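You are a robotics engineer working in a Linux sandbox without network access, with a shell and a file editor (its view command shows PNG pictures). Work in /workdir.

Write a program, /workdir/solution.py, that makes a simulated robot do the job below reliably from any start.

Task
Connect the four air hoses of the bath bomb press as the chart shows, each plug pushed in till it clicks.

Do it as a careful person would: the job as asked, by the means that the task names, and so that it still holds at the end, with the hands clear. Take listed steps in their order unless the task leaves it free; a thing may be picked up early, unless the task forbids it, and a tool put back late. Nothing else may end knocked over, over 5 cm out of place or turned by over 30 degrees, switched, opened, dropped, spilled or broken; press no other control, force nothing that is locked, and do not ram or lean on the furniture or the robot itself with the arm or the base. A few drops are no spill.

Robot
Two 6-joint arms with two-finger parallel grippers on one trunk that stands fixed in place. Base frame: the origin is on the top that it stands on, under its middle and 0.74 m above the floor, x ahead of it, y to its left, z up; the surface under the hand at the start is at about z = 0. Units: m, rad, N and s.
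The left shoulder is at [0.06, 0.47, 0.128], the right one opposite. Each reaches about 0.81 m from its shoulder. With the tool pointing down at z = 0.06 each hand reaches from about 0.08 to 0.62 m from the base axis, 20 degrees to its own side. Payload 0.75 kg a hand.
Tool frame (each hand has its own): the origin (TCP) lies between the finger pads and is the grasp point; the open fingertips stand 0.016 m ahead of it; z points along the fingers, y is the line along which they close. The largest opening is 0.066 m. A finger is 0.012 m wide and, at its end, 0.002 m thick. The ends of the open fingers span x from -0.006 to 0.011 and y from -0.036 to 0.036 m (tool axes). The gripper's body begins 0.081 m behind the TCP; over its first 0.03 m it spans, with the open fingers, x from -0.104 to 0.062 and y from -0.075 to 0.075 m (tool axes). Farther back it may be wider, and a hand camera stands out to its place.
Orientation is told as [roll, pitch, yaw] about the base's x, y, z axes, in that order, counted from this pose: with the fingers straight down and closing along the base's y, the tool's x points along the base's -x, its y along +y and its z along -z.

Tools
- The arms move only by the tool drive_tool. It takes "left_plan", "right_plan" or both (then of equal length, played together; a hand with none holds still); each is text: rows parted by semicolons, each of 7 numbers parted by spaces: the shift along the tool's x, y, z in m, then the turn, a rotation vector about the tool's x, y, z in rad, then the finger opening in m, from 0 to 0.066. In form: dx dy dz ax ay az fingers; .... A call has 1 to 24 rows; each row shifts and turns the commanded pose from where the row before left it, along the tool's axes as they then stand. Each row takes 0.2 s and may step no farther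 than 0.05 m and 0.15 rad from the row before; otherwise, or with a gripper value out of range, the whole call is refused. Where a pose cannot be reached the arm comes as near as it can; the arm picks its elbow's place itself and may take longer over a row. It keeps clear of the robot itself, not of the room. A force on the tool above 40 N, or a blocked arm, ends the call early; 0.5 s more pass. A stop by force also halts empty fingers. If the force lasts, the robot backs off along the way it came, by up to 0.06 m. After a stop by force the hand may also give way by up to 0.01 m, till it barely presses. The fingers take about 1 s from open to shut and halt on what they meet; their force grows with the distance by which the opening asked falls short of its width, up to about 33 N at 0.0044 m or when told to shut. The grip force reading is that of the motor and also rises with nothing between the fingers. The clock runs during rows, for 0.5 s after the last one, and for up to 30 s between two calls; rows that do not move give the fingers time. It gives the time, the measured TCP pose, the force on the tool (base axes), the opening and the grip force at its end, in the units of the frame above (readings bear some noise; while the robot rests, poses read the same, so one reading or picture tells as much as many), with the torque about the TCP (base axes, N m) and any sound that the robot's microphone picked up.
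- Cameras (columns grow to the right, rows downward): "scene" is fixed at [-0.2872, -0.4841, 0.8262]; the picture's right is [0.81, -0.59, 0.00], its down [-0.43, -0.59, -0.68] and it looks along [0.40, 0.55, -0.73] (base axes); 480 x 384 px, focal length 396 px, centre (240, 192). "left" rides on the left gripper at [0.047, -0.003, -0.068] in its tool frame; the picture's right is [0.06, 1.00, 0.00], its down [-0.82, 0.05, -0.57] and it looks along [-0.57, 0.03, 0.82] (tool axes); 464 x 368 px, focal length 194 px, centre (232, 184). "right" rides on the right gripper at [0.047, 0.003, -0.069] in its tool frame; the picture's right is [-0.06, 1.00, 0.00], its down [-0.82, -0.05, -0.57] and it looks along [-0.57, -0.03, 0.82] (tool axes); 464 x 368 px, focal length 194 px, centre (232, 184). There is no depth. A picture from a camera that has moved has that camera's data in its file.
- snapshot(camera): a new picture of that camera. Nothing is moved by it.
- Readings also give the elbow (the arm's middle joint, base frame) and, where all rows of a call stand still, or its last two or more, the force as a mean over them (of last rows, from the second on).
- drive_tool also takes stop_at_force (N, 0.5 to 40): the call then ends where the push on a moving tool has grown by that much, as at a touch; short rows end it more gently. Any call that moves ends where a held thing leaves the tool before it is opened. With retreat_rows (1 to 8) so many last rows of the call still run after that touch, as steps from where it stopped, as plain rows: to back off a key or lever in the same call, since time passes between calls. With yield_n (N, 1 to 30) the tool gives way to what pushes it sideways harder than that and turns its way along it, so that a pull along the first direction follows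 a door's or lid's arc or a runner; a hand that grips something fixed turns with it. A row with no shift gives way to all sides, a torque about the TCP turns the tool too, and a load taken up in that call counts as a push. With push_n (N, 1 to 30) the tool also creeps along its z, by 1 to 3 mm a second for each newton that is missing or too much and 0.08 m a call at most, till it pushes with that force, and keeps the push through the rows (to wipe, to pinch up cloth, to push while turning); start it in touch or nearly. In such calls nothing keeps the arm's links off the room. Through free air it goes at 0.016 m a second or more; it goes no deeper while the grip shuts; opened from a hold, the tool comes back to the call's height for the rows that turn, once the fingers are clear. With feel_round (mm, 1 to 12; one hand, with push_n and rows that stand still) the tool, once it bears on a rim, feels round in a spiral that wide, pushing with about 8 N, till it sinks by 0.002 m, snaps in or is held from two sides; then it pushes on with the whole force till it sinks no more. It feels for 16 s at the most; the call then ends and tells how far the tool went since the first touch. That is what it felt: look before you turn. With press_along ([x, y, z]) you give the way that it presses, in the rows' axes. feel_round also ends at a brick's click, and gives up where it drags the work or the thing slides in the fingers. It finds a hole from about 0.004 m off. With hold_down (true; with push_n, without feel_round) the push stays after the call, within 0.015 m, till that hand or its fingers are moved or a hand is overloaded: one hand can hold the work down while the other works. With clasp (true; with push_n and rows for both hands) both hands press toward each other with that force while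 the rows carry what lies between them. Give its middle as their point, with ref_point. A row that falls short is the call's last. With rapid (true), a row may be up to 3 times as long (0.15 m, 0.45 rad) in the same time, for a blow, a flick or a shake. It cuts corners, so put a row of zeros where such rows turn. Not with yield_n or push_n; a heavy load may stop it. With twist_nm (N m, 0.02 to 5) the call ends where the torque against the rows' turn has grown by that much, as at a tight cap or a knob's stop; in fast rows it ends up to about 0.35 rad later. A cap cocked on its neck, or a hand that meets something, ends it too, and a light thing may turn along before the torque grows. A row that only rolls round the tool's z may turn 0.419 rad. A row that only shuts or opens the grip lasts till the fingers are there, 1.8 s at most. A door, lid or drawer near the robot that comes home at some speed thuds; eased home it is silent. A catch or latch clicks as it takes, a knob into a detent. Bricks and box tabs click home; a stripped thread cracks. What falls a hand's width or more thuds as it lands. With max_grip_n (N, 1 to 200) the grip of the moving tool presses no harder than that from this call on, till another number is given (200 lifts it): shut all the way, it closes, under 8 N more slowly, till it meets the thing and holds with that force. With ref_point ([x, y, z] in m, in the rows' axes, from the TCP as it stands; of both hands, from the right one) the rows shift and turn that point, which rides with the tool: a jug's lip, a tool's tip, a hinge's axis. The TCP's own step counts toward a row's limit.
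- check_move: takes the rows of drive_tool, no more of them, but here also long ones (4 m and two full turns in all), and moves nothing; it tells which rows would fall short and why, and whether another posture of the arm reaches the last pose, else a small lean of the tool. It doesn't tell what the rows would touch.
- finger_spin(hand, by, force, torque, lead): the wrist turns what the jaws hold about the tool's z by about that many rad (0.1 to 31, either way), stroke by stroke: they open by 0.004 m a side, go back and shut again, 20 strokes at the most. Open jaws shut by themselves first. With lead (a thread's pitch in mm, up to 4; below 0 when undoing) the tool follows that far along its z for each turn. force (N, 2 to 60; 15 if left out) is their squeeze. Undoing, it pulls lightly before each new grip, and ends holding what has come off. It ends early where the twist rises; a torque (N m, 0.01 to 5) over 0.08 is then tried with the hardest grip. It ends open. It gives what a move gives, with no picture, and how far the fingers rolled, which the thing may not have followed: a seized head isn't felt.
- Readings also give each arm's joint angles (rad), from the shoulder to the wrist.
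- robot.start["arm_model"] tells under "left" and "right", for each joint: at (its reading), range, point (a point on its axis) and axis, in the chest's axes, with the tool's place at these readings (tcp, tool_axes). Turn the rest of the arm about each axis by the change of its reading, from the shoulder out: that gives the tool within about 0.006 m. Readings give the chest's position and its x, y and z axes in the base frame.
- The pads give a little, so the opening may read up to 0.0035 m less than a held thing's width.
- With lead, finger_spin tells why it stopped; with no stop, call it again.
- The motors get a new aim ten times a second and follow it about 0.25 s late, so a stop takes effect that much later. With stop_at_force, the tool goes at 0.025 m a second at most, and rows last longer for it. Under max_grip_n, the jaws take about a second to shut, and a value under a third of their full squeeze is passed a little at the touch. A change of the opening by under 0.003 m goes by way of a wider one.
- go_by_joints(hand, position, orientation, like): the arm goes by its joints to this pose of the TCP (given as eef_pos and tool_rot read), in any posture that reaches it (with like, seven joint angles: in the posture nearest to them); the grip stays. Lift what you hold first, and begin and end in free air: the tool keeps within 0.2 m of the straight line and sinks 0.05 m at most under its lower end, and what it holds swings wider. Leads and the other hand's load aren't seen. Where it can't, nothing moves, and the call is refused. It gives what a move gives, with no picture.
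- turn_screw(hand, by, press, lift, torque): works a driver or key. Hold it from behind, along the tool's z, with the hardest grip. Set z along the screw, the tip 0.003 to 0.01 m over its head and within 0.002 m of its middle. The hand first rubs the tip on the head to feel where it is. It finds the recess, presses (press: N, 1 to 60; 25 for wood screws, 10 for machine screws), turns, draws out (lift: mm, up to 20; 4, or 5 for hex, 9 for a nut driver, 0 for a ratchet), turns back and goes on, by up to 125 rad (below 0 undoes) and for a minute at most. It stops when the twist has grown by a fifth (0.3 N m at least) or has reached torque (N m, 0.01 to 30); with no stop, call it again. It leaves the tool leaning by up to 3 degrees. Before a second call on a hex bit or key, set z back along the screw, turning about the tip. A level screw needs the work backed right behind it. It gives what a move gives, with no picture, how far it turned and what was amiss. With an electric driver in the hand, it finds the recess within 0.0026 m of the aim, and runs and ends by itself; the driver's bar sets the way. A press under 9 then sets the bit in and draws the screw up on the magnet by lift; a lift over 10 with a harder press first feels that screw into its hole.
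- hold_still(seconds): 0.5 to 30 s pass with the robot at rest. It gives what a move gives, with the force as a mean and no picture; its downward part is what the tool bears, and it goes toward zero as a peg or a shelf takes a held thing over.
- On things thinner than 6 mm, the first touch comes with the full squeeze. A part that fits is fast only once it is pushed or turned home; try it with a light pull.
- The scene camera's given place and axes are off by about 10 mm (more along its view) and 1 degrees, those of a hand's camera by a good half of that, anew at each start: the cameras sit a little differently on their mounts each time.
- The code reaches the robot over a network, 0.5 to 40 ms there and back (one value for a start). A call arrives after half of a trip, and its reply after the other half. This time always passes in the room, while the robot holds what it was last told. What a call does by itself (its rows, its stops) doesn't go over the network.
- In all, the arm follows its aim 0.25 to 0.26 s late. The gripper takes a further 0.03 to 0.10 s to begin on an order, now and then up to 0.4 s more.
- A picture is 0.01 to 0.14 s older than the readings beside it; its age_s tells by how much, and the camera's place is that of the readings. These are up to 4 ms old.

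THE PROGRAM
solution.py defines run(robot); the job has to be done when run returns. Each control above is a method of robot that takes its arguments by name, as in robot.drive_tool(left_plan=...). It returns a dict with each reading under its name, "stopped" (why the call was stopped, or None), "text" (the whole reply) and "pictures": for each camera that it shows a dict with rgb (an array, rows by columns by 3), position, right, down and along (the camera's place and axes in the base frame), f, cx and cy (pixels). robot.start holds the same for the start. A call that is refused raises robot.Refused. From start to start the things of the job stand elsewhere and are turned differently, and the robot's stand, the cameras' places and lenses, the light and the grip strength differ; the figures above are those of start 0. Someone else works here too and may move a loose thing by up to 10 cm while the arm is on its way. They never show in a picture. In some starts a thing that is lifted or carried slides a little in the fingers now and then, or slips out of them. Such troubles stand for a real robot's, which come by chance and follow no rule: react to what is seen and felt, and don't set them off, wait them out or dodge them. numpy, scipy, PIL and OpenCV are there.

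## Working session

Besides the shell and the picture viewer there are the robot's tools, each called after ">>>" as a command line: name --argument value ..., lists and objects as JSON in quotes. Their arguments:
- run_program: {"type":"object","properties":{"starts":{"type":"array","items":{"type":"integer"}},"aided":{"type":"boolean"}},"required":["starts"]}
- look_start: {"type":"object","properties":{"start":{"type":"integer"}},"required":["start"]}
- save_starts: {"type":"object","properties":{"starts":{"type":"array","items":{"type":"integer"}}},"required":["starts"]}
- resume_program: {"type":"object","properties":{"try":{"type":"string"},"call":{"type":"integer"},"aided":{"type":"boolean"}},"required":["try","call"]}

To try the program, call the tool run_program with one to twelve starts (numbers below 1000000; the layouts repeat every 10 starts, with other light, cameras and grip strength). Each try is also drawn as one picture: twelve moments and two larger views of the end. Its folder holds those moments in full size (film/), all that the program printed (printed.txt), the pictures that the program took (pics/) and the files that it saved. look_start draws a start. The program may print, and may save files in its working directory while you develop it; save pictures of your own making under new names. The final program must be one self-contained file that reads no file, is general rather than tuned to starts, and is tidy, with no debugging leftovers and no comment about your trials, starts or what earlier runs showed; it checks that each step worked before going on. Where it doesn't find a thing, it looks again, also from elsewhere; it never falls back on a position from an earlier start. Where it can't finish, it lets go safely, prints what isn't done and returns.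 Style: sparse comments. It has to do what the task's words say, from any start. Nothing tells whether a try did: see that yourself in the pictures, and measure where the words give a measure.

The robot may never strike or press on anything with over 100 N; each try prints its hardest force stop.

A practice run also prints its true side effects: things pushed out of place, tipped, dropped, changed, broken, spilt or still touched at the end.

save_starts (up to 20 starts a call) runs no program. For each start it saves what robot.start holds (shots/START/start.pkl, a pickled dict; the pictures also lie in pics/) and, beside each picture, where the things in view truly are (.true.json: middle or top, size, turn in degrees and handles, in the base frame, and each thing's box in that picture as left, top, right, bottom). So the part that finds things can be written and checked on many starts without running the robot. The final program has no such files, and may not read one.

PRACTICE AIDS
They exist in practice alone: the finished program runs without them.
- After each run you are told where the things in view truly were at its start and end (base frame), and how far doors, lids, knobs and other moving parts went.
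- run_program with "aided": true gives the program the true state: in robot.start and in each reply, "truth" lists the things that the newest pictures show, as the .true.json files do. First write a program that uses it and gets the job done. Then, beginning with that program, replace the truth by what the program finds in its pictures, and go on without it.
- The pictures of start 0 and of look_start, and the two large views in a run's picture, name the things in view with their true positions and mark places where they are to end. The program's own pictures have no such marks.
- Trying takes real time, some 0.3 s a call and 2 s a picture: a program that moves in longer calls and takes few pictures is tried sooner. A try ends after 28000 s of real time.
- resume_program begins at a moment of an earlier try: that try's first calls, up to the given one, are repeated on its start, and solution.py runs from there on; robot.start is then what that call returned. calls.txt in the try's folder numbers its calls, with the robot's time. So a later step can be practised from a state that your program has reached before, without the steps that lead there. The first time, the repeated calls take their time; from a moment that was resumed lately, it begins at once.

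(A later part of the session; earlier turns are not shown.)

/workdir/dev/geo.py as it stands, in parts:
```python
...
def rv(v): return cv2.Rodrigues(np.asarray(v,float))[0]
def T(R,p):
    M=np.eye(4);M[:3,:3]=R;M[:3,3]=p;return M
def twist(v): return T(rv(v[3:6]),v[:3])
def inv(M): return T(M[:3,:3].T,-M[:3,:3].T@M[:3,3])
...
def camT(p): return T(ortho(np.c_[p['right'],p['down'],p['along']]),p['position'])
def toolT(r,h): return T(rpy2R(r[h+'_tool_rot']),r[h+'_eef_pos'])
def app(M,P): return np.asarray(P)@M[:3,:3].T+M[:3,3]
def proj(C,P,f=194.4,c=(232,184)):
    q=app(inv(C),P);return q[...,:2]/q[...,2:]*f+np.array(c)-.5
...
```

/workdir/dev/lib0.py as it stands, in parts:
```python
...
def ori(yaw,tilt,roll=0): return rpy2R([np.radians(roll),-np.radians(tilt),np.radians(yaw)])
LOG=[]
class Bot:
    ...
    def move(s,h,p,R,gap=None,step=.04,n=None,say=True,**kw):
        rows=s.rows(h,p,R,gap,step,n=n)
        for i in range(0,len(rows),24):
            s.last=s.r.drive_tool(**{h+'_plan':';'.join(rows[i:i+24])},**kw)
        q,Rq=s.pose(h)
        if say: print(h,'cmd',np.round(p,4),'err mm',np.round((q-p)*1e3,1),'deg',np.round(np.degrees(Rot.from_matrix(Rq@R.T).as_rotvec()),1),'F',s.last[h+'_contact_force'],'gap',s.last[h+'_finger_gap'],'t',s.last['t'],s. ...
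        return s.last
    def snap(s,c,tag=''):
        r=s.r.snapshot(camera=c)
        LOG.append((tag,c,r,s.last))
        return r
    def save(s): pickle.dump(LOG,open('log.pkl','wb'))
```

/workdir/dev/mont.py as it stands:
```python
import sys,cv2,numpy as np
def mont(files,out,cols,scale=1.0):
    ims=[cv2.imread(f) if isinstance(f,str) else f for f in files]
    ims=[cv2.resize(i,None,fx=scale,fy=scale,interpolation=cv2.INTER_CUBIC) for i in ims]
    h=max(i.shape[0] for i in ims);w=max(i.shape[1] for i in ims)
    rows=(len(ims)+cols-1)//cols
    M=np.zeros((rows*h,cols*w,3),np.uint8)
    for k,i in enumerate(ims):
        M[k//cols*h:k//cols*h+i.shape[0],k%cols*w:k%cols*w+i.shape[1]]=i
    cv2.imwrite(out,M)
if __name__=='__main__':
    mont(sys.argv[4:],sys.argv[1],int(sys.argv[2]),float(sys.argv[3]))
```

View /workdir/dev/a.png

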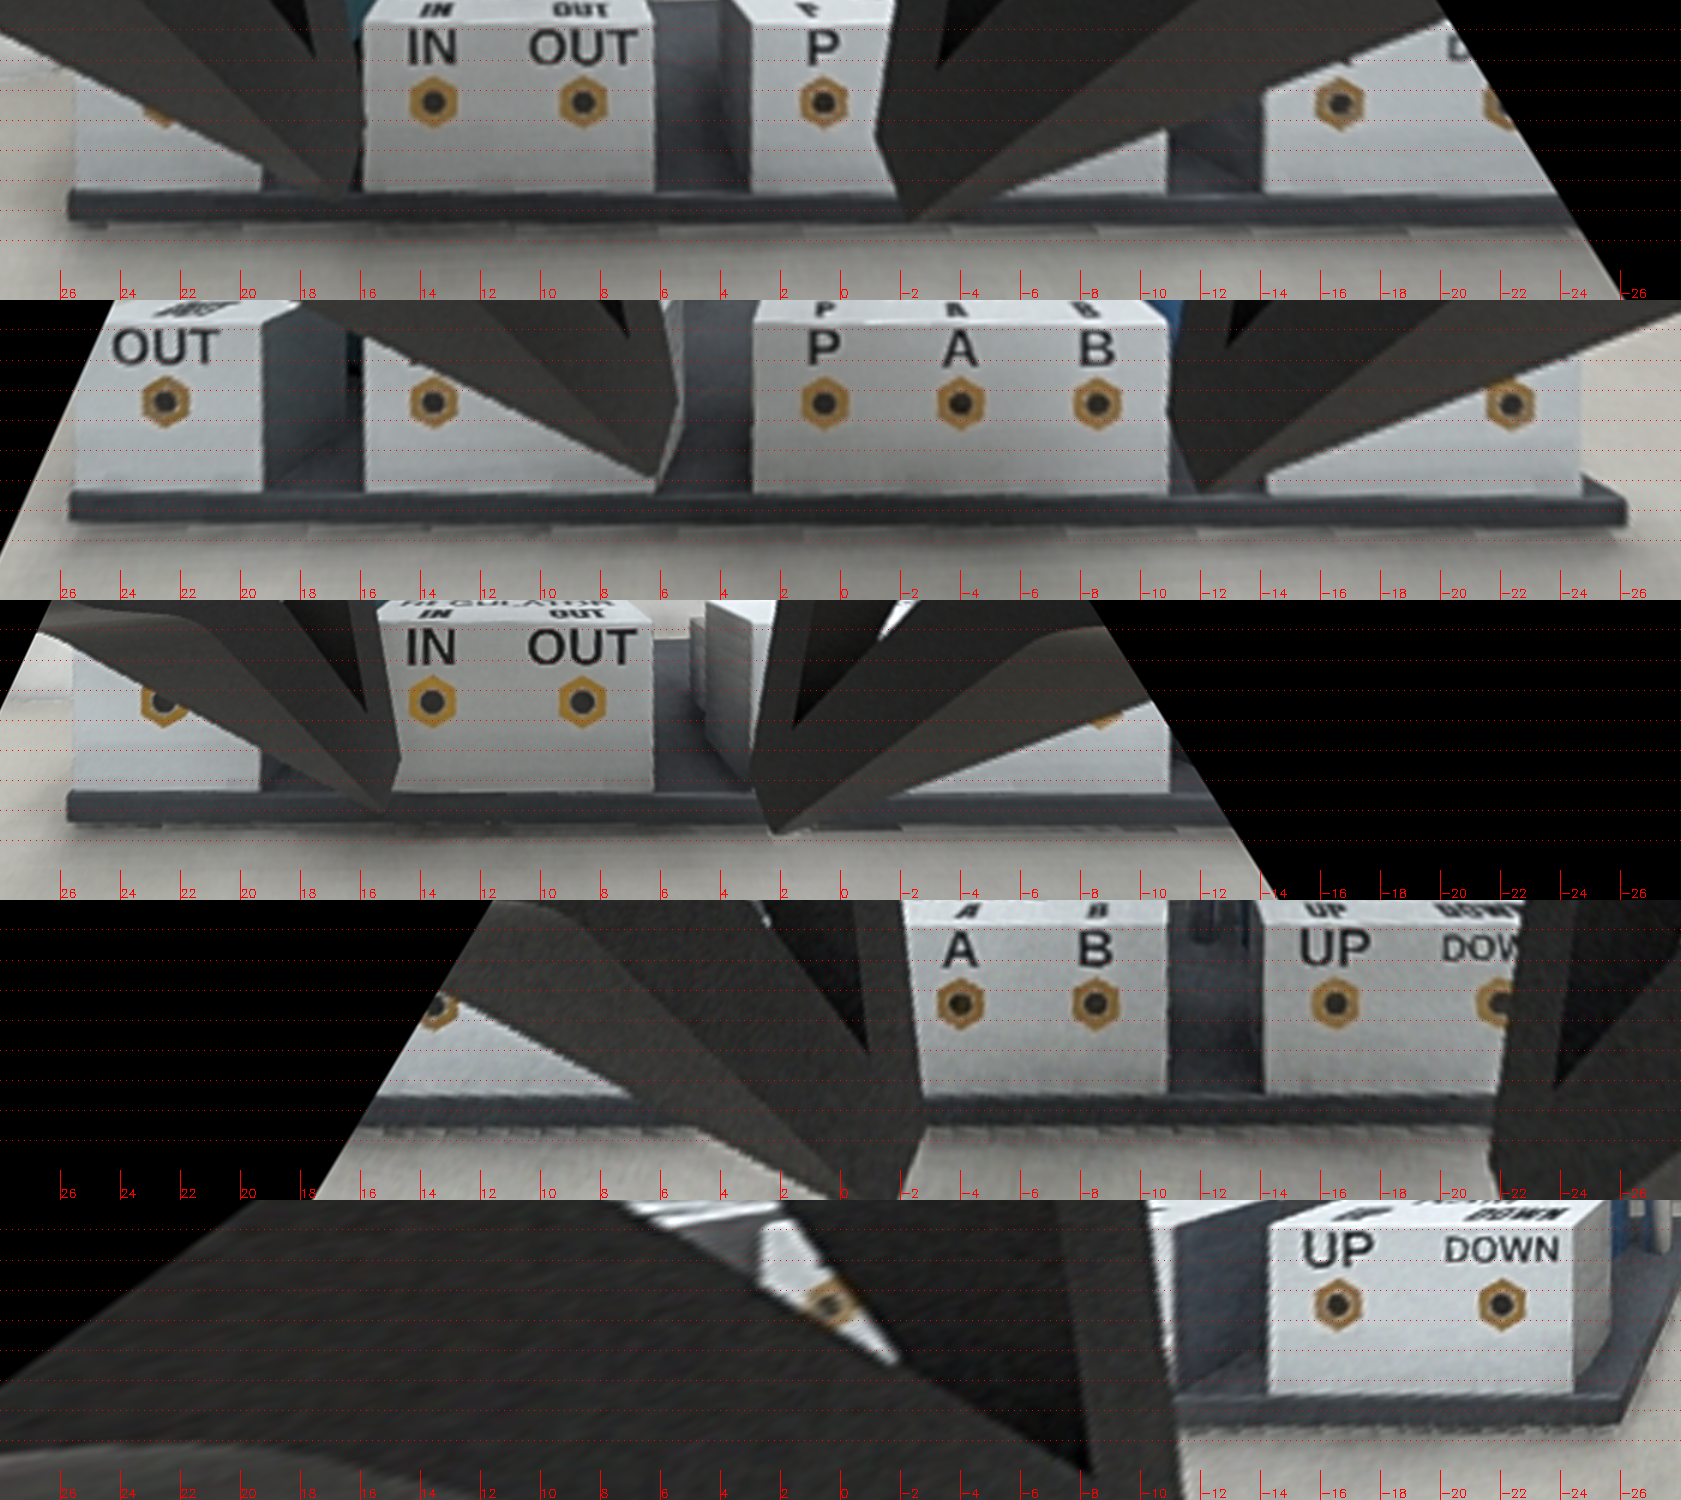

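```bash
cd /workdir; cat > dev/fit2.py <<'E'
import sys;sys.path.insert(0,'/workdir/dev')
from geo import *
from scipy.optimize import least_squares
from scipy.ndimage import map_coordinates
np.set_printoptions(precision=4,suppress=True,linewidth=200)
V,x1=pickle.load(open('/workdir/dev/fit1.pkl','rb'))
# geometry: 0-7 port y, 8 face x, 9 port z, 10-17 block y, 18 top, 19 plate top, 20 plate x
g0=np.r_[x1[:8],-.0865,.039,.255,.193,.159,.062,.03,-.109,-.141,-.245,.066,.009]
def ports(g): return np.c_[np.full(8,g[8]),g[:8],np.full(8,g[9])]
def samples(g):
    P=[];D=[];kind=[]
    def add(a,b,n,k,bright):
        for t in (np.arange(n)+.5)/n: P.append(np.array(a)*(1-t)+np.array(b)*t);D.append(bright);kind.append(k)
    for i in range(4):
        l,r=g[10+2*i],g[11+2*i]
        add([g[8],l-.004,g[19]],[g[8],r+.004,g[19]],10,0,[0,0,1])
        add([g[8],l-.004,g[18]],[g[8],r+.004,g[18]],6,4,[0,0,1])
        if i>0: add([g[8],l,.014],[g[8],l,.05],5,1,[0,-1,0])
        if i<3: add([g[8],r,.014],[g[8],r,.05],5,2,[0,1,0])
    add([-.0875,.255,0],[-.0875,-.255,0],40,3,[0,0,-1])
    add([-.0875,.26,.002],[-.0875,.26,.007],2,5,[0,1,0]);add([-.0875,-.26,.002],[-.0875,-.26,.007],2,5,[0,-1,0])
    return np.array(P),np.array(D,float),np.array(kind)
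def cam(v,x):
    M=np.eye(4)
    for a,p,d in zip(v['A'],v['Pt'],x[:6]):
        R=rv(a*d);M=M@T(R,p-R@p)
    return inv(v['P'])@M@v['C']@twist(x[6:])
masks={}
for k in range(4):
    G=np.array([v['rgb'].mean(2) for v in V if v['k']==k]);m=(np.percentile(G,85,axis=0)<95).astype(np.uint8)
    masks[k]=cv2.dilate(m,np.ones((9,9),np.uint8))
def measure(v,C,g,W):
    P,D,kind=samples(g);u=proj(C,P);t=np.cross(D,[1,0,0]);ut=proj(C,P+t*1e-4)-u;un=proj(C,P+D*1e-4)-u
    n=np.c_[-ut[:,1],ut[:,0]];n/=np.linalg.norm(n,axis=1)[:,None];n*=np.sign((n*un).sum(1))[:,None]
    s=np.arange(-W-1,W+1.01,.25);pts=u[:,None]+n[:,None]*s[None,:,None]
    G=cv2.GaussianBlur(v['rgb'].astype(np.float32).mean(2),(0,0),.8)
    pr=map_coordinates(G,[pts[...,1],pts[...,0]],order=3,mode='nearest');bad=map_coordinates(masks[v['k']],[pts[...,1],pts[...,0]],order=0,cval=1).any(1)
    gr=pr[:,4:]-pr[:,:-4];j=gr.argmax(1);out=[]
    for i in range(len(P)):
        if bad[i] or app(inv(C),P[i])[2]<.03 or j[i] in(0,gr.shape[1]-1) or gr[i,j[i]]<(12 if kind[i]!=4 else 6): continue
        a,b,c=gr[i,j[i]-1:j[i]+2];o=s[j[i]+2]+.25*.5*(a-c)/(a-2*b+c)
        out.append((i,*(u[i]+o*n[i]),*n[i]))
    return np.array(out).reshape(-1,5)
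sig=np.r_[[.04]*6,[.004]*3,[.01]*3]
x=np.r_[g0,x1[10:]];N=len(g0)
for v in V: v['Cq']=T(np.eye(3),[.005,0,-.007])@v['Cp']
for W in(4,3,2):
    for v in V:
        v['e']=measure(v,v['Cq'],x,W)
    def res(x):
        o=[x[N:]/np.tile(sig,4)];P=samples(x)[0];Q=ports(x)
        for v in V:
            C=cam(v,x[N+12*v['k']:N+12+12*v['k']]);u=proj(C,Q)
            o+=[(u[j]-d)*3 for j,d in v['m']]
            e=v['e'];o.append(((proj(C,P[e[:,0].astype(int)])-e[:,1:3])*e[:,3:]).sum(1))
        return np.concatenate(o)
    s=least_squares(res,x,loss='cauchy',x_scale=.01,max_nfev=25);x=s.x
    print(W,len(s.fun),np.median(abs(s.fun[48:]))*1.48)
    for v in V: v['Cq']=cam(v,x[N+12*v['k']:N+12+12*v['k']])
print(x[:N]);X=x[N:].reshape(4,12);print(np.c_[np.degrees(X[:,:6]),X[:,6:9]*1e3,np.degrees(X[:,9:])])
P,D,kind=samples(x);Q=ports(x);allr={k:[] for k in range(6)}
for i,v in enumerate(V):
    e=v['e']
    def res1(d):
        C=v['Cq']@twist(d);u=proj(C,Q)
        return np.concatenate([((proj(C,P[e[:,0].astype(int)])-e[:,1:3])*e[:,3:]).sum(1),d/np.r_[[.002]*3,[.01]*3]*.3]+[(u[j]-d_)*3 for j,d_ in v['m']])
    s=least_squares(res1,np.zeros(6),loss='cauchy',x_scale=.01,f_scale=.5)
    for k,r in zip(kind[e[:,0].astype(int)],s.fun): allr[k].append(r)
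    if i>=34 and len(e)>30: print(i,len(e),len(v['m']),'%.2f %.2f'%(np.median(abs(res1(np.zeros(6))))*1.48,np.median(abs(s.fun))*1.48),np.round(s.x[:3]*1e3,1),np.round(np.degrees(s.x[3:]),2))
print({k:(len(r),round(np.median(r),2),round(np.median(np.abs(r))*1.48,2)) for k,r in allr.items()})
pickle.dump((V,x),open('/workdir/dev/fit2.pkl','wb'))
E
time python3 dev/fit2.py
```

```text
4 3979 0.6024311588640757
3 4064 0.6800078220603734
2 4259 0.6420974203447323
[ 0.2257  0.1355  0.0852  0.0056 -0.0398 -0.0848 -0.1649 -0.2201 -0.089   0.0437 -0.3363  0.1937  0.1595  0.0615  0.0291 -0.1086 -0.1412 -0.3578  0.0695  0.013 ]
[[ 0.4658  0.0785  0.0294 -0.442  -0.3151 -4.5633  4.3875 -1.2241 -5.0945  0.5803 -0.0182 -0.0965]
 [-0.2283  0.7229 -0.2473 -1.06    1.1767  6.8059  2.6393  0.7291 -8.2512  0.3641  0.0008  0.2154]
 [ 1.8117 -0.4349  0.2369 -3.4103 -1.4762  1.3161  3.0576 -5.0761 -0.0976  0.1704  0.3277  0.2483]
 [-0.5473 -0.4929  0.4044  2.4913 -0.494   0.9716 -4.883  -0.0135 -0.1594 -0.0889 -0.0856  0.1259]]
34 73 0 0.68 0.17 [ 0.6  3.9 -0.8] [ 1.02 -0.12 -0.11]
35 72 1 0.42 0.27 [-1.1  9.8 -1. ] [ 2.19  0.22 -0.11]
36 88 2 0.58 0.28 [-0.3  9.9  1.7] [ 2.24  0.14 -0.13]
37 107 3 0.57 0.37 [1.  6.4 1.4] [ 1.49  0.04 -0.1 ]
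38 69 2 0.68 0.30 [3.2 7.9 2.2] [ 1.85 -0.46 -0.78]
39 78 2 0.68 0.35 [-1.2  6.3  1.6] [ 2.04  0.47 -0.06]
40 69 2 0.85 0.36 [-0.6  0.3  1.2] [0.17 0.17 0.09]
41 66 1 0.95 0.22 [-0.9 -0.4  0.8] [-0.06  0.11  0.04]
42 61 1 0.86 0.42 [ 0.  -0.3 -0.2] [-0.08 -0.02  0.06]
43 55 1 0.60 0.32 [ 0.9  5.5 -0.7] [ 1.58 -0.34 -0.9 ]
44 71 1 0.62 0.29 [ 0.5 -0.1 -1.2] [-0.01  0.08 -0.04]
45 91 2 0.52 0.39 [0.8 7.2 1.5] [ 1.98 -0.08 -0.82]
46 89 1 0.42 0.30 [0.3 3.7 1.3] [ 1.07 -0.06 -0.09]
47 69 0 0.89 0.20 [0.4 2.  1.1] [ 0.22 -0.06  0.05]
48 107 2 0.54 0.45 [-1.2  8.3  1.1] [ 1.84  0.22 -0.14]
49 63 2 0.81 0.30 [-0.4  0.2  0.4] [-0.13  0.23  0.04]
50 68 2 0.47 0.34 [-0.9  0.3  0.8] [0.09 0.19 0.05]
53 52 2 0.43 0.35 [0.5 6.5 0.1] [ 1.41 -0.11 -0.07]
54 67 3 0.47 0.29 [0.2 0.5 0.7] [ 0.13 -0.07 -0.08]
55 82 2 0.51 0.35 [-0.9  1.5 -0.2] [0.35 0.11 0.14]
56 40 2 0.33 0.30 [0.8 0.  0.7] [ 0.01 -0.21  0.  ]
62 49 2 0.53 0.34 [ 0.1  0.5 -0.2] [ 0.19  0.08 -0.06]
63 49 1 0.43 0.26 [-1.2  2.   1.6] [ 0.59  0.28 -0.01]
64 35 0 0.68 0.07 [-0.3  0.6  0.7] [-0.05  0.13 -0.06]
65 63 1 0.59 0.31 [ 1.2  1.5 -1.4] [ 0.3 -0.3 -0. ]
67 32 2 0.50 0.36 [ 0.1 -2.4  0.7] [-0.78 -0.04  0.14]
{0: (1304, np.float64(0.06), np.float64(0.31)), 1: (359, np.float64(0.02), np.float64(0.22)), 2: (436, np.float64(0.01), np.float64(0.19)), 3: (1370, np.float64(0.08), np.float64(0.57)), 4: (419, np.float64(-0.09), np.float64(0.48)), 5: (89, np.float64(-0.05), np.float64(0.25))}
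real	1m3.767s
user	1m9.368s
sys	0m0.298s
```

```bash
cd /workdir; cat > dev/t.py <<'E'
import sys;sys.path.insert(0,'/workdir/dev')
from geo import *
from mont import mont
V,x=pickle.load(open('/workdir/dev/fit2.pkl','rb'))
ims=[]
for i,c,yaw in((34+2,[.181,.06],26),(34+6,[.241,-.024],-8),(34+17+2,[.145,.042],26),(34+17+6,[.241,-.024],-8),(34+14,[.181,.06],26),(34+17+5,[.241,-.024],-8),(13,[.15,.132],-2),(34+13,[.181,.06],26)):
    v=V[i];a=np.radians(yaw+90);ax=np.array([np.cos(a),np.sin(a),0]);C=v['P']@v['Cq'];c=np.r_[c,.0075]
    w=np.cross(ax,C[:3,3]-c);w/=np.linalg.norm(w)
    S,W=np.meshgrid(np.arange(-.04,.04,1e-4),np.arange(-.016,.016,1e-4))
    u=proj(C,c+S[...,None]*ax+W[...,None]*w).astype(np.float32)
    im=cv2.remap(v['rgb'],u[...,0],u[...,1],cv2.INTER_CUBIC)[...,::-1].copy()
    im[::6,::50]=(0,0,255);im[10::50,::6]=(0,0,255);im[:,400]=(255,0,0);im[160]=(255,0,0)
    cv2.putText(im,'%d along %.3f d %.3f'%(i,(C[:3,3]-c)@ax,np.linalg.norm(C[:3,3]-c)),(5,20),0,.6,(255,255,255))
    ims.append(im)
mont(ims,'/workdir/dev/a.png',2)
E
python3 dev/t.py
```

```text
(no output)
```

View /workdir/dev/a.png

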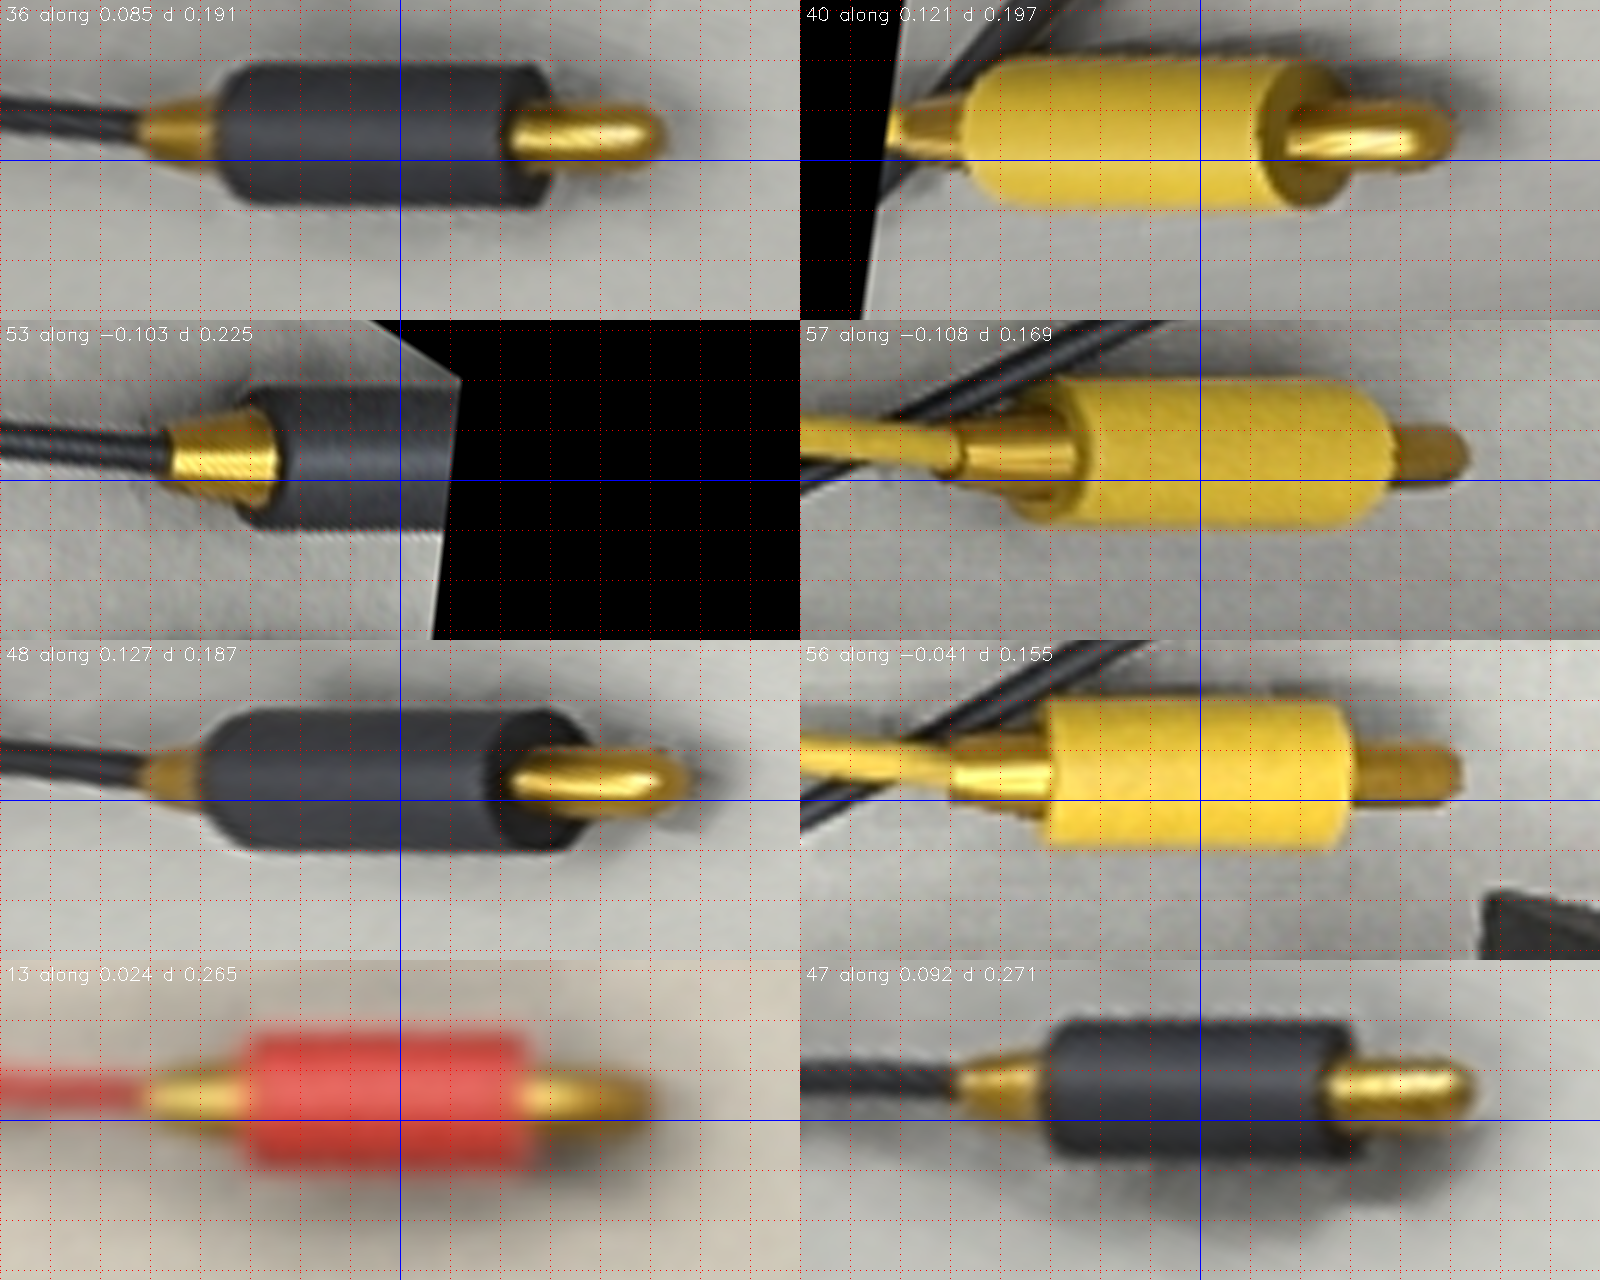

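```bash
cd /workdir; cat dev/lib0.py > solution.py; cat >> solution.py <<'E'
def run(robot):
    b=Bot(robot)
    for h,sg in(('left',1),('right',-1)):
        b.move(h,[.2,.28*sg,.28],ori(0,0),say=False)
        b.move(h,[.13,.22*sg,.2],ori(-50*sg,-25),say=False)
        for g in(.066,.04,.015,0):
            b.move(h,*b.cmd[h],gap=g,say=False); b.snap(h)
    LOG.append(('start','',robot.start,robot.start))
    b.save()
E
```

```text
(no output)
```

>>> run_program --starts '[1,3]'

```text
start 1: the program ran to its end; ended at 16 s after 20 calls; force stops 0; side effects: none; picture: runs/005_start1/film.png
truly, at the start (base frame, m): black air hose middle [0.225, 0.006, 0.003]; black hose plug middle [0.183, 0.12, 0.007], turned 10.0 degrees; black hose plug middle [0.225, 0.125, 0.007], turned 9.0 degrees; yellow air hose middle [0.17, -0.077, 0.003]; yellow hose plug middle [0.151, 0.042, 0.007], turned 1.0 degrees; yellow hose plug middle [0.171, 0.035, 0.007], turned 13.0 degrees; red air hose middle [0.104, -0.199, 0.005]; red hose plug middle [0.062, -0.056, 0.007], turned 11.0 degrees; red hose plug middle [0.102, -0.049, 0.007], turned 11.0 degrees; blue air hose middle [0.163, -0.266, 0.014]; blue hose plug middle [0.066, -0.299, 0.007], turned 91.0 degrees; blue hose plug middle [0.066, -0.26, 0.008], turned 88.0 degrees; bath bomb press middle [0.398, 0.017, 0.144], turned -90.0 degrees; kitchen roll middle [0.434, 0.44, 0.115], turned 110.0 degrees
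truly, at the end (base frame, m): black air hose middle [0.225, 0.006, 0.003]; black hose plug middle [0.183, 0.12, 0.007], turned 10.0 degrees; black hose plug middle [0.225, 0.125, 0.007], turned 9.0 degrees; yellow air hose middle [0.17, -0.077, 0.003]; yellow hose plug middle [0.151, 0.042, 0.007], turned 1.0 degrees; yellow hose plug middle [0.171, 0.035, 0.007], turned 13.0 degrees; red air hose middle [0.104, -0.199, 0.005]; red hose plug middle [0.062, -0.056, 0.007], turned 11.0 degrees; red hose plug middle [0.102, -0.049, 0.007], turned 11.0 degrees; blue air hose middle [0.163, -0.266, 0.014]; blue hose plug middle [0.066, -0.299, 0.007], turned 91.0 degrees; blue hose plug middle [0.066, -0.26, 0.008], turned 88.0 degrees; bath bomb press middle [0.398, 0.017, 0.144], turned -90.0 degrees; kitchen roll middle [0.434, 0.44, 0.115], turned 110.0 degrees

start 3: the program ran to its end; ended at 15 s after 20 calls; force stops 0; side effects: none; picture: runs/005_start3/film.png
truly, at the start (base frame, m): black air hose middle [0.207, 0.107, 0.003]; black hose plug middle [0.162, 0.221, 0.007], turned 11.0 degrees; black hose plug middle [0.202, 0.226, 0.007], turned 12.0 degrees; yellow air hose middle [0.222, -0.08, 0.007]; yellow hose plug middle [0.177, 0.033, 0.008], turned 20.0 degrees; yellow hose plug middle [0.219, 0.034, 0.009], turned 1.0 degrees; red air hose middle [0.159, 0.028, 0.003]; red hose plug middle [0.072, 0.148, 0.007], turned 32.0 degrees; red hose plug middle [0.106, 0.169, 0.007], turned 32.0 degrees; blue air hose middle [0.183, -0.297, 0.003]; blue hose plug middle [0.082, -0.266, 0.007], turned 64.0 degrees; blue hose plug middle [0.102, -0.228, 0.007], turned 63.0 degrees; bath bomb press middle [0.379, 0.07,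 0.144], turned -86.0 degrees; kitchen roll middle [0.434, 0.49, 0.115], turned 110.0 degrees
truly, at the end (base frame, m): black air hose middle [0.207, 0.107, 0.003]; black hose plug middle [0.162, 0.221, 0.007], turned 11.0 degrees; black hose plug middle [0.202, 0.226, 0.007], turned 12.0 degrees; yellow air hose middle [0.222, -0.08, 0.007]; yellow hose plug middle [0.177, 0.033, 0.008], turned 20.0 degrees; yellow hose plug middle [0.219, 0.034, 0.009], turned 1.0 degrees; red air hose middle [0.159, 0.028, 0.003]; red hose plug middle [0.072, 0.148, 0.007], turned 32.0 degrees; red hose plug middle [0.106, 0.169, 0.007], turned 32.0 degrees; blue air hose middle [0.183, -0.297, 0.003]; blue hose plug middle [0.082, -0.266, 0.007], turned 64.0 degrees; blue hose plug middle [0.102, -0.228, 0.007], turned 63.0 degrees; bath bomb press middle [0.379, 0.07, 0.144], turned -86.0 degrees; kitchen roll middle [0.434, 0.49, 0.115], turned 110.0 degrees
```

```bash
cd /workdir; python3 - <<'E'
import pickle,cv2,sys,glob,numpy as np
sys.path.insert(0,'dev')
from mont import mont
L=pickle.load(open(sorted(glob.glob('runs/*_start1/log.pkl'))[-1],'rb'))
ims=[(255*(l[2]['pictures'][l[1]]['rgb'][::-1,::-1,::-1]/255)**.6).astype(np.uint8) for l in L[:8]]
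print([l[3][l[1]+'_finger_gap'] for l in L[:8]])
mont([ims[i] for i in(0,1,2,4,6,7)],'dev/a.png',3,1.35)
E
```

```text
[0.066, 0.04, 0.0151, 0.0, 0.066, 0.04, 0.0151, 0.0]
```

View /workdir/dev/a.png

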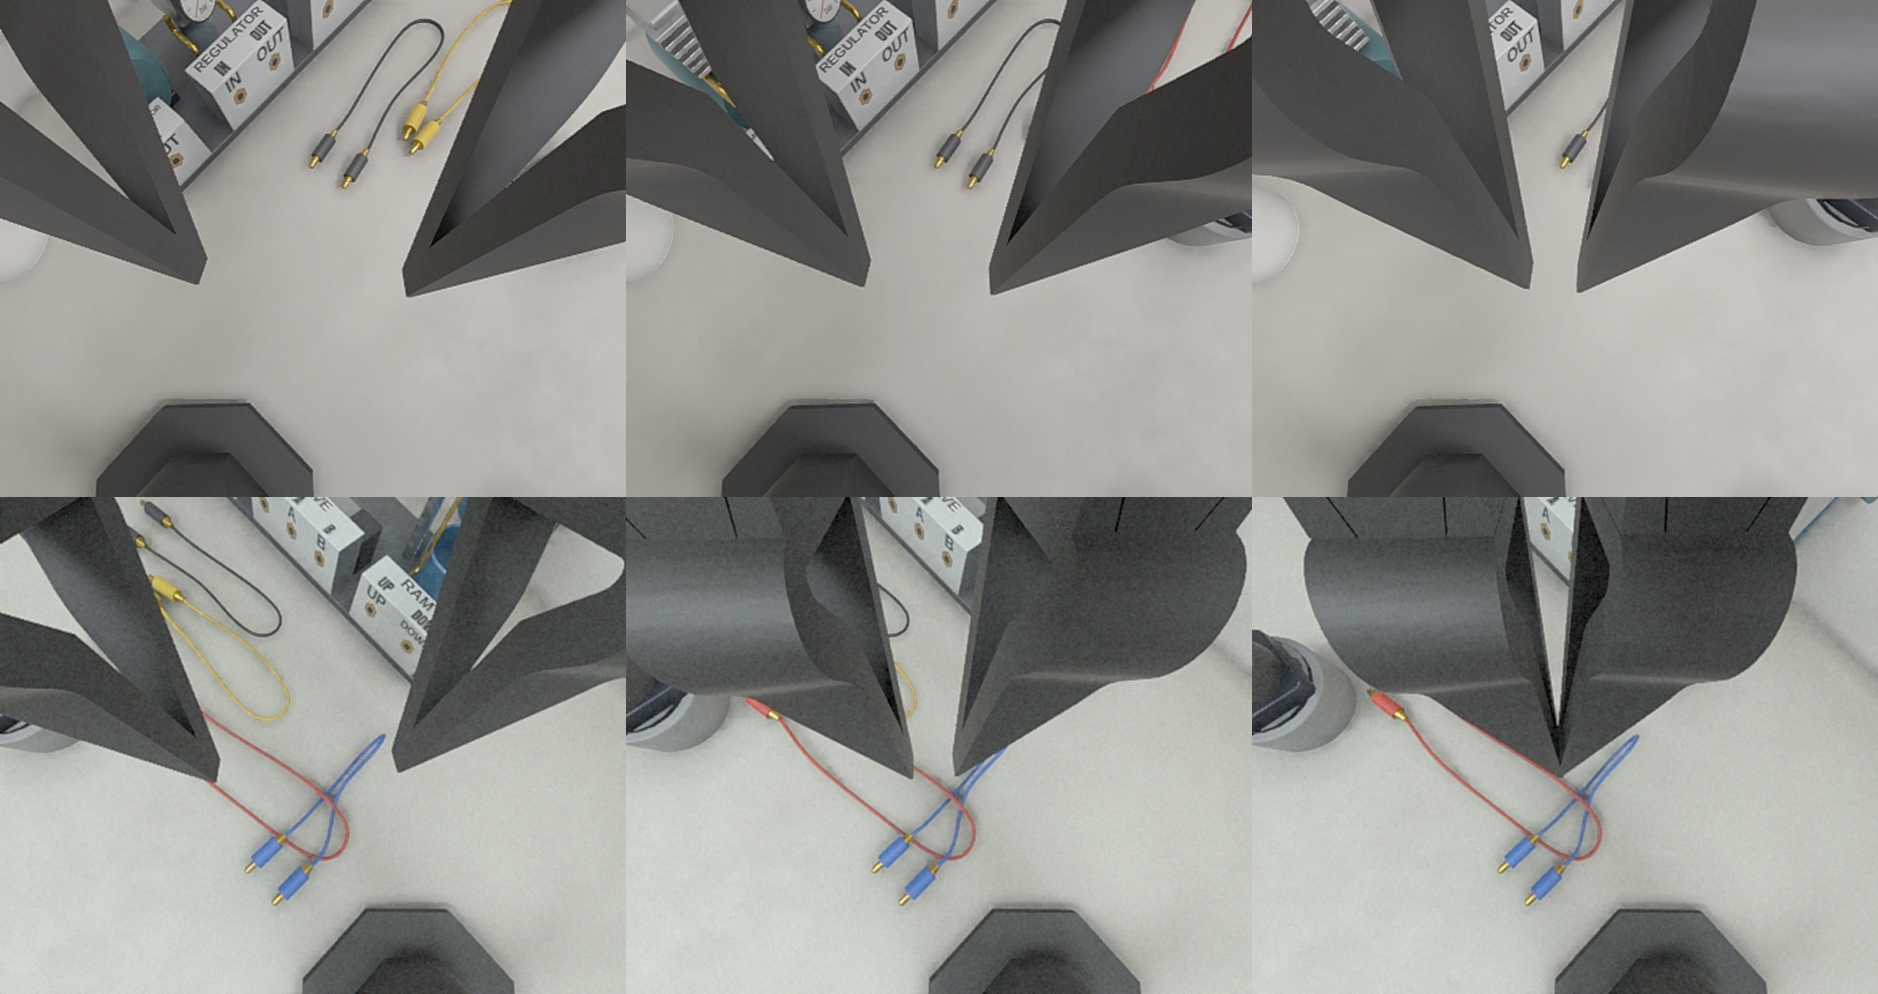

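```bash
cd /workdir; cat > dev/fingers.py <<'E'
import sys;sys.path.insert(0,'/workdir/dev')
from geo import *
from mont import mont
from scipy.optimize import least_squares
from scipy.ndimage import map_coordinates
np.set_printoptions(precision=4,suppress=True,linewidth=200)
H=[]
for run in('005_start1','005_start3'):
    L=pickle.load(open(f'/workdir/runs/{run}/log.pkl','rb'))
    for h in('left','right'):
        ls=[l for l in L if l[1]==h]
        H.append(dict(X=inv(toolT(ls[0][3],h))@camT(ls[0][2]['pictures'][h]),im=[(l[3][h+'_finger_gap'],l[2]['pictures'][h]['rgb'].mean(2)) for l in ls[:3]]))
for s in range(20):
    st=pickle.load(open(f'/workdir/shots/{s}/start.pkl','rb'))
    for h in('left','right'): H.append(dict(X=inv(toolT(st,h))@camT(st['pictures'][h]),im=[(.066,st['pictures'][h]['rgb'].mean(2))]))
g=np.array([.014,.016,-.02, .008,.002,.016, -.006,0,.016, -.008,.002,-.03])
def outline(g,gap):
    G=g.reshape(4,3)+[0,gap/2,0];P=[];D=[]
    for sg in(1,-1):
        Q=G*[1,sg,1]
        for a,b,n in((0,1,14),(1,2,5),(2,3,14)):
            t=np.linspace(.15,.85,n) if n==5 else np.linspace(.05,.95,n)
            P.append(Q[a]+t[:,None]*(Q[b]-Q[a]));D.append(np.tile((Q[b]-Q[a])*sg,(n,1)))
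    return np.vstack(P),np.vstack(D)
def un(C,g,gap):
    P,D=outline(g,gap);u=proj(C,P);t=proj(C,P+D*1e-3)-u;n=np.c_[t[:,1],-t[:,0]];return u,-n/np.linalg.norm(n,axis=1)[:,None]
def samp(G,u): return map_coordinates(G,[u[...,1],u[...,0]],order=1,mode='nearest')
def coarse(h):
    gap,G=h['im'][0];G=np.log(cv2.GaussianBlur(G,(0,0),1.5)+20);best=(-9,)
    for dz in np.arange(-.012,.0121,.002):
        C=h['X']@twist([0,0,dz,0,0,0]);P,D=outline(g,gap);_,n=un(C,g,gap);q=app(inv(C),P)
        d=np.array([(a,b,0) for a in np.arange(-.012,.0121,.001) for b in np.arange(-.012,.0121,.001)])
        q=q[None]-d[:,None];u=q[...,:2]/q[...,2:]*194.4+[231.5,183.5]
        sc=np.clip(samp(G,u+3*n)-samp(G,u-3*n),-.7,.7).mean(1);i=sc.argmax()
        if sc[i]>best[0]: best=(sc[i],np.r_[d[i][:2],dz,0,0,0])
    return best
def meas(C,g,gap,G,W):
    u,n=un(C,g,gap);s=np.arange(-W-1,W+1.01,.25);pr=samp(cv2.GaussianBlur(G,(0,0),.8),u[:,None]+n[:,None]*s[None,:,None])
    gr=pr[:,6:]-pr[:,:-6];j=gr.argmax(1);ok=(j>0)&(j<gr.shape[1]-1)&(gr.max(1)>15)&(u[:,1]<360)&(u[:,0]>5)&(u[:,0]<458)
    return np.where(ok)[0],(u+n*s[j+3][:,None])[ok],n[ok]
sig=np.r_[[.004]*3,[.008]*3]
def solve(HH,Ws,free_g=True):
    global g
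    for W in Ws:
        for h in HH: h['m']=[meas(h['X']@twist(h['d']),g,gap,G,W) for gap,G in h['im']]
        def res(x):
            gg=x[:12];o=[(gg[[2,11]]-[-.02,-.03])*1e4,(gg[[5,8]]-.016)*3e3,(gg-g)*30]
            for k,h in enumerate(HH):
                d=x[12+6*k:18+6*k];o.append(d/sig*.5);C=h['X']@twist(d)
                for (gap,G),(i,u,n) in zip(h['im'],h['m']): o.append(((proj(C,outline(gg,gap)[0][i])-u)*n).sum(1))
            return np.concatenate(o)
        s=least_squares(res,np.concatenate([g]+[h['d'] for h in HH]),loss='soft_l1',x_scale=.003,max_nfev=12);g=s.x[:12]
        for k,h in enumerate(HH): h['d']=s.x[12+6*k:18+6*k]
        print(W,np.median(abs(s.fun))*1.48,len(s.fun),g.reshape(4,3).tolist().__repr__()[:0],g)
for h in H[:4]: sc,h['d']=coarse(h);print(sc,h['d'])
solve(H[:4],(14,8,4,3))
for h in H[4:]: h['sc'],h['d']=coarse(h)
HH=H[:4]+[h for h in H[4:] if h['sc']>.5];print(len(HH))
solve(HH,(4,3))
D=np.array([h['d'] for h in HH]);print(D.mean(0),D.std(0),abs(D).max(0))
ims=[]
for h in H[:2]:
  for gap,G in h['im']:
    im=cv2.cvtColor(cv2.resize(G.astype(np.uint8),None,fx=2,fy=2),cv2.COLOR_GRAY2BGR);u,n=un(h['X']@twist(h['d']),g,gap)
    for p,q in zip(u,n): cv2.line(im,tuple((p*2+.5).round().astype(int)),tuple((p*2+.5+q*6).round().astype(int)),(0,0,255))
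    ims.append(im[200:,150:780])
mont(ims,'/workdir/dev/a.png',3)
E
time python3 dev/fingers.py
cat dev/lib0.py > solution.py; cat >> solution.py <<'E'
def run(robot):
    b=Bot(robot); D=[]
    rng=np.random.default_rng(0)
    for h,sg in(('left',1),('right',-1)):
        b.move(h,[.2,.28*sg,.28],ori(0,0),say=False)
        b.move(h,[.17,.15*sg,.1],ori(0,25),say=False)
        def go(p,R):
            r=b.move(h,p,R,say=False); D.append((h,np.array(p),R,r))
        for i in range(15): go([.17,.15*sg,.1]+rng.normal(0,.02,3),ori(rng.normal(0,8),25+rng.normal(0,8),rng.normal(0,8)))
        for ax in range(3):
          for k in list(range(0,12))+list(range(12,-1,-1)): go(np.array([.17,.15*sg,.08])+np.eye(3)[ax]*.0015*k,ori(0,25))
        b.move(h,[.2,.35*sg,.25],ori(0,0),say=False)
    pickle.dump((robot.start,D),open('log.pkl','wb'))
E
```

```text
0.549518641656171 [-0.002 -0.002  0.008  0.     0.     0.   ]
0.6112177761794437 [-0.002 -0.004 -0.006  0.     0.     0.   ]
0.591995590813604 [-0.001 -0.002 -0.006  0.     0.     0.   ]
0.6280616046771303 [-0.004  0.001 -0.006  0.     0.     0.   ]
14 0.26605180944446627 824  [ 0.0148  0.0181 -0.0198  0.0086  0.0001  0.0164 -0.0023  0.0001  0.0151 -0.0157  0.004  -0.03  ]
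8 0.21843535178924248 820  [ 0.0104  0.0188 -0.0201  0.0043  0.      0.0162 -0.0059 -0.0002  0.016  -0.0231  0.0046 -0.03  ]
4 0.17750816643501172 818  [ 0.011   0.0181 -0.02    0.0046  0.0001  0.0162 -0.0056 -0.0001  0.0158 -0.0225  0.0046 -0.03  ]
3 0.09867182409802541 818  [ 0.011   0.0182 -0.02    0.0046  0.0001  0.0162 -0.0056 -0.0001  0.0158 -0.0223  0.0045 -0.03  ]
38
4 0.2370526553941886 2951  [ 0.0115  0.0176 -0.02    0.0044  0.0002  0.0169 -0.0055 -0.0001  0.016  -0.0223  0.0046 -0.03  ]
3 0.17537024248954589 2944  [ 0.0138  0.0177 -0.02    0.0069  0.0002  0.0165 -0.0031 -0.0001  0.0158 -0.0199  0.0046 -0.03  ]
[ 0.0002  0.0006 -0.0007 -0.0001  0.0005  0.0002] [0.0029 0.0036 0.0057 0.0065 0.0075 0.0056] [0.0064 0.0094 0.0099 0.0142 0.0297 0.0166]
real	0m48.816s
user	0m52.853s
sys	0m0.483s
```

>>> run_program --starts '[2]'

```text
start 2: the program ran to its end; ended at 149 s after 186 calls; force stops 0; side effects: none; picture: runs/006_start2/film.png
truly, at the start (base frame, m): black air hose middle [0.211, -0.057, 0.003]; black hose plug middle [0.145, 0.042, 0.007], turned 26.0 degrees; black hose plug middle [0.181, 0.06, 0.007], turned 26.0 degrees; yellow air hose middle [0.192, -0.133, 0.005]; yellow hose plug middle [0.199, -0.016, 0.007], turned -8.0 degrees; yellow hose plug middle [0.241, -0.024, 0.007], turned -8.0 degrees; red air hose middle [0.035, -0.191, 0.003]; red hose plug middle [0.07, -0.047, 0.007], turned -19.0 degrees; red hose plug middle [0.108, -0.06, 0.007], turned -19.0 degrees; blue air hose middle [0.195, -0.323, 0.003]; blue hose plug middle [0.094, -0.354, 0.007], turned 99.0 degrees; blue hose plug middle [0.089, -0.312, 0.007], turned 97.0 degrees; bath bomb press middle [0.38, 0.011, 0.144], turned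 -88.0 degrees; kitchen roll middle [0.434, 0.39, 0.115], turned 110.0 degrees
truly, at the end (base frame, m): black air hose middle [0.211, -0.057, 0.003]; black hose plug middle [0.145, 0.042, 0.007], turned 26.0 degrees; black hose plug middle [0.181, 0.06, 0.007], turned 26.0 degrees; yellow air hose middle [0.192, -0.133, 0.005]; yellow hose plug middle [0.199, -0.016, 0.007], turned -8.0 degrees; yellow hose plug middle [0.241, -0.024, 0.007], turned -8.0 degrees; red air hose middle [0.035, -0.191, 0.003]; red hose plug middle [0.07, -0.047, 0.007], turned -19.0 degrees; red hose plug middle [0.108, -0.06, 0.007], turned -19.0 degrees; blue air hose middle [0.195, -0.323, 0.003]; blue hose plug middle [0.094, -0.354, 0.007], turned 99.0 degrees; blue hose plug middle [0.089, -0.312, 0.007], turned 97.0 degrees; kitchen roll middle [0.434, 0.39, 0.115], turned 110.0 degrees; box lid middle [0.444, 0.54, 0.057], turned -95.0 degrees; gift box middle [0.444, 0.54, 0.029], turned -95.0 degrees; bath bomb press middle [0.38, 0.011, 0.144], turned -88.0 degrees
```

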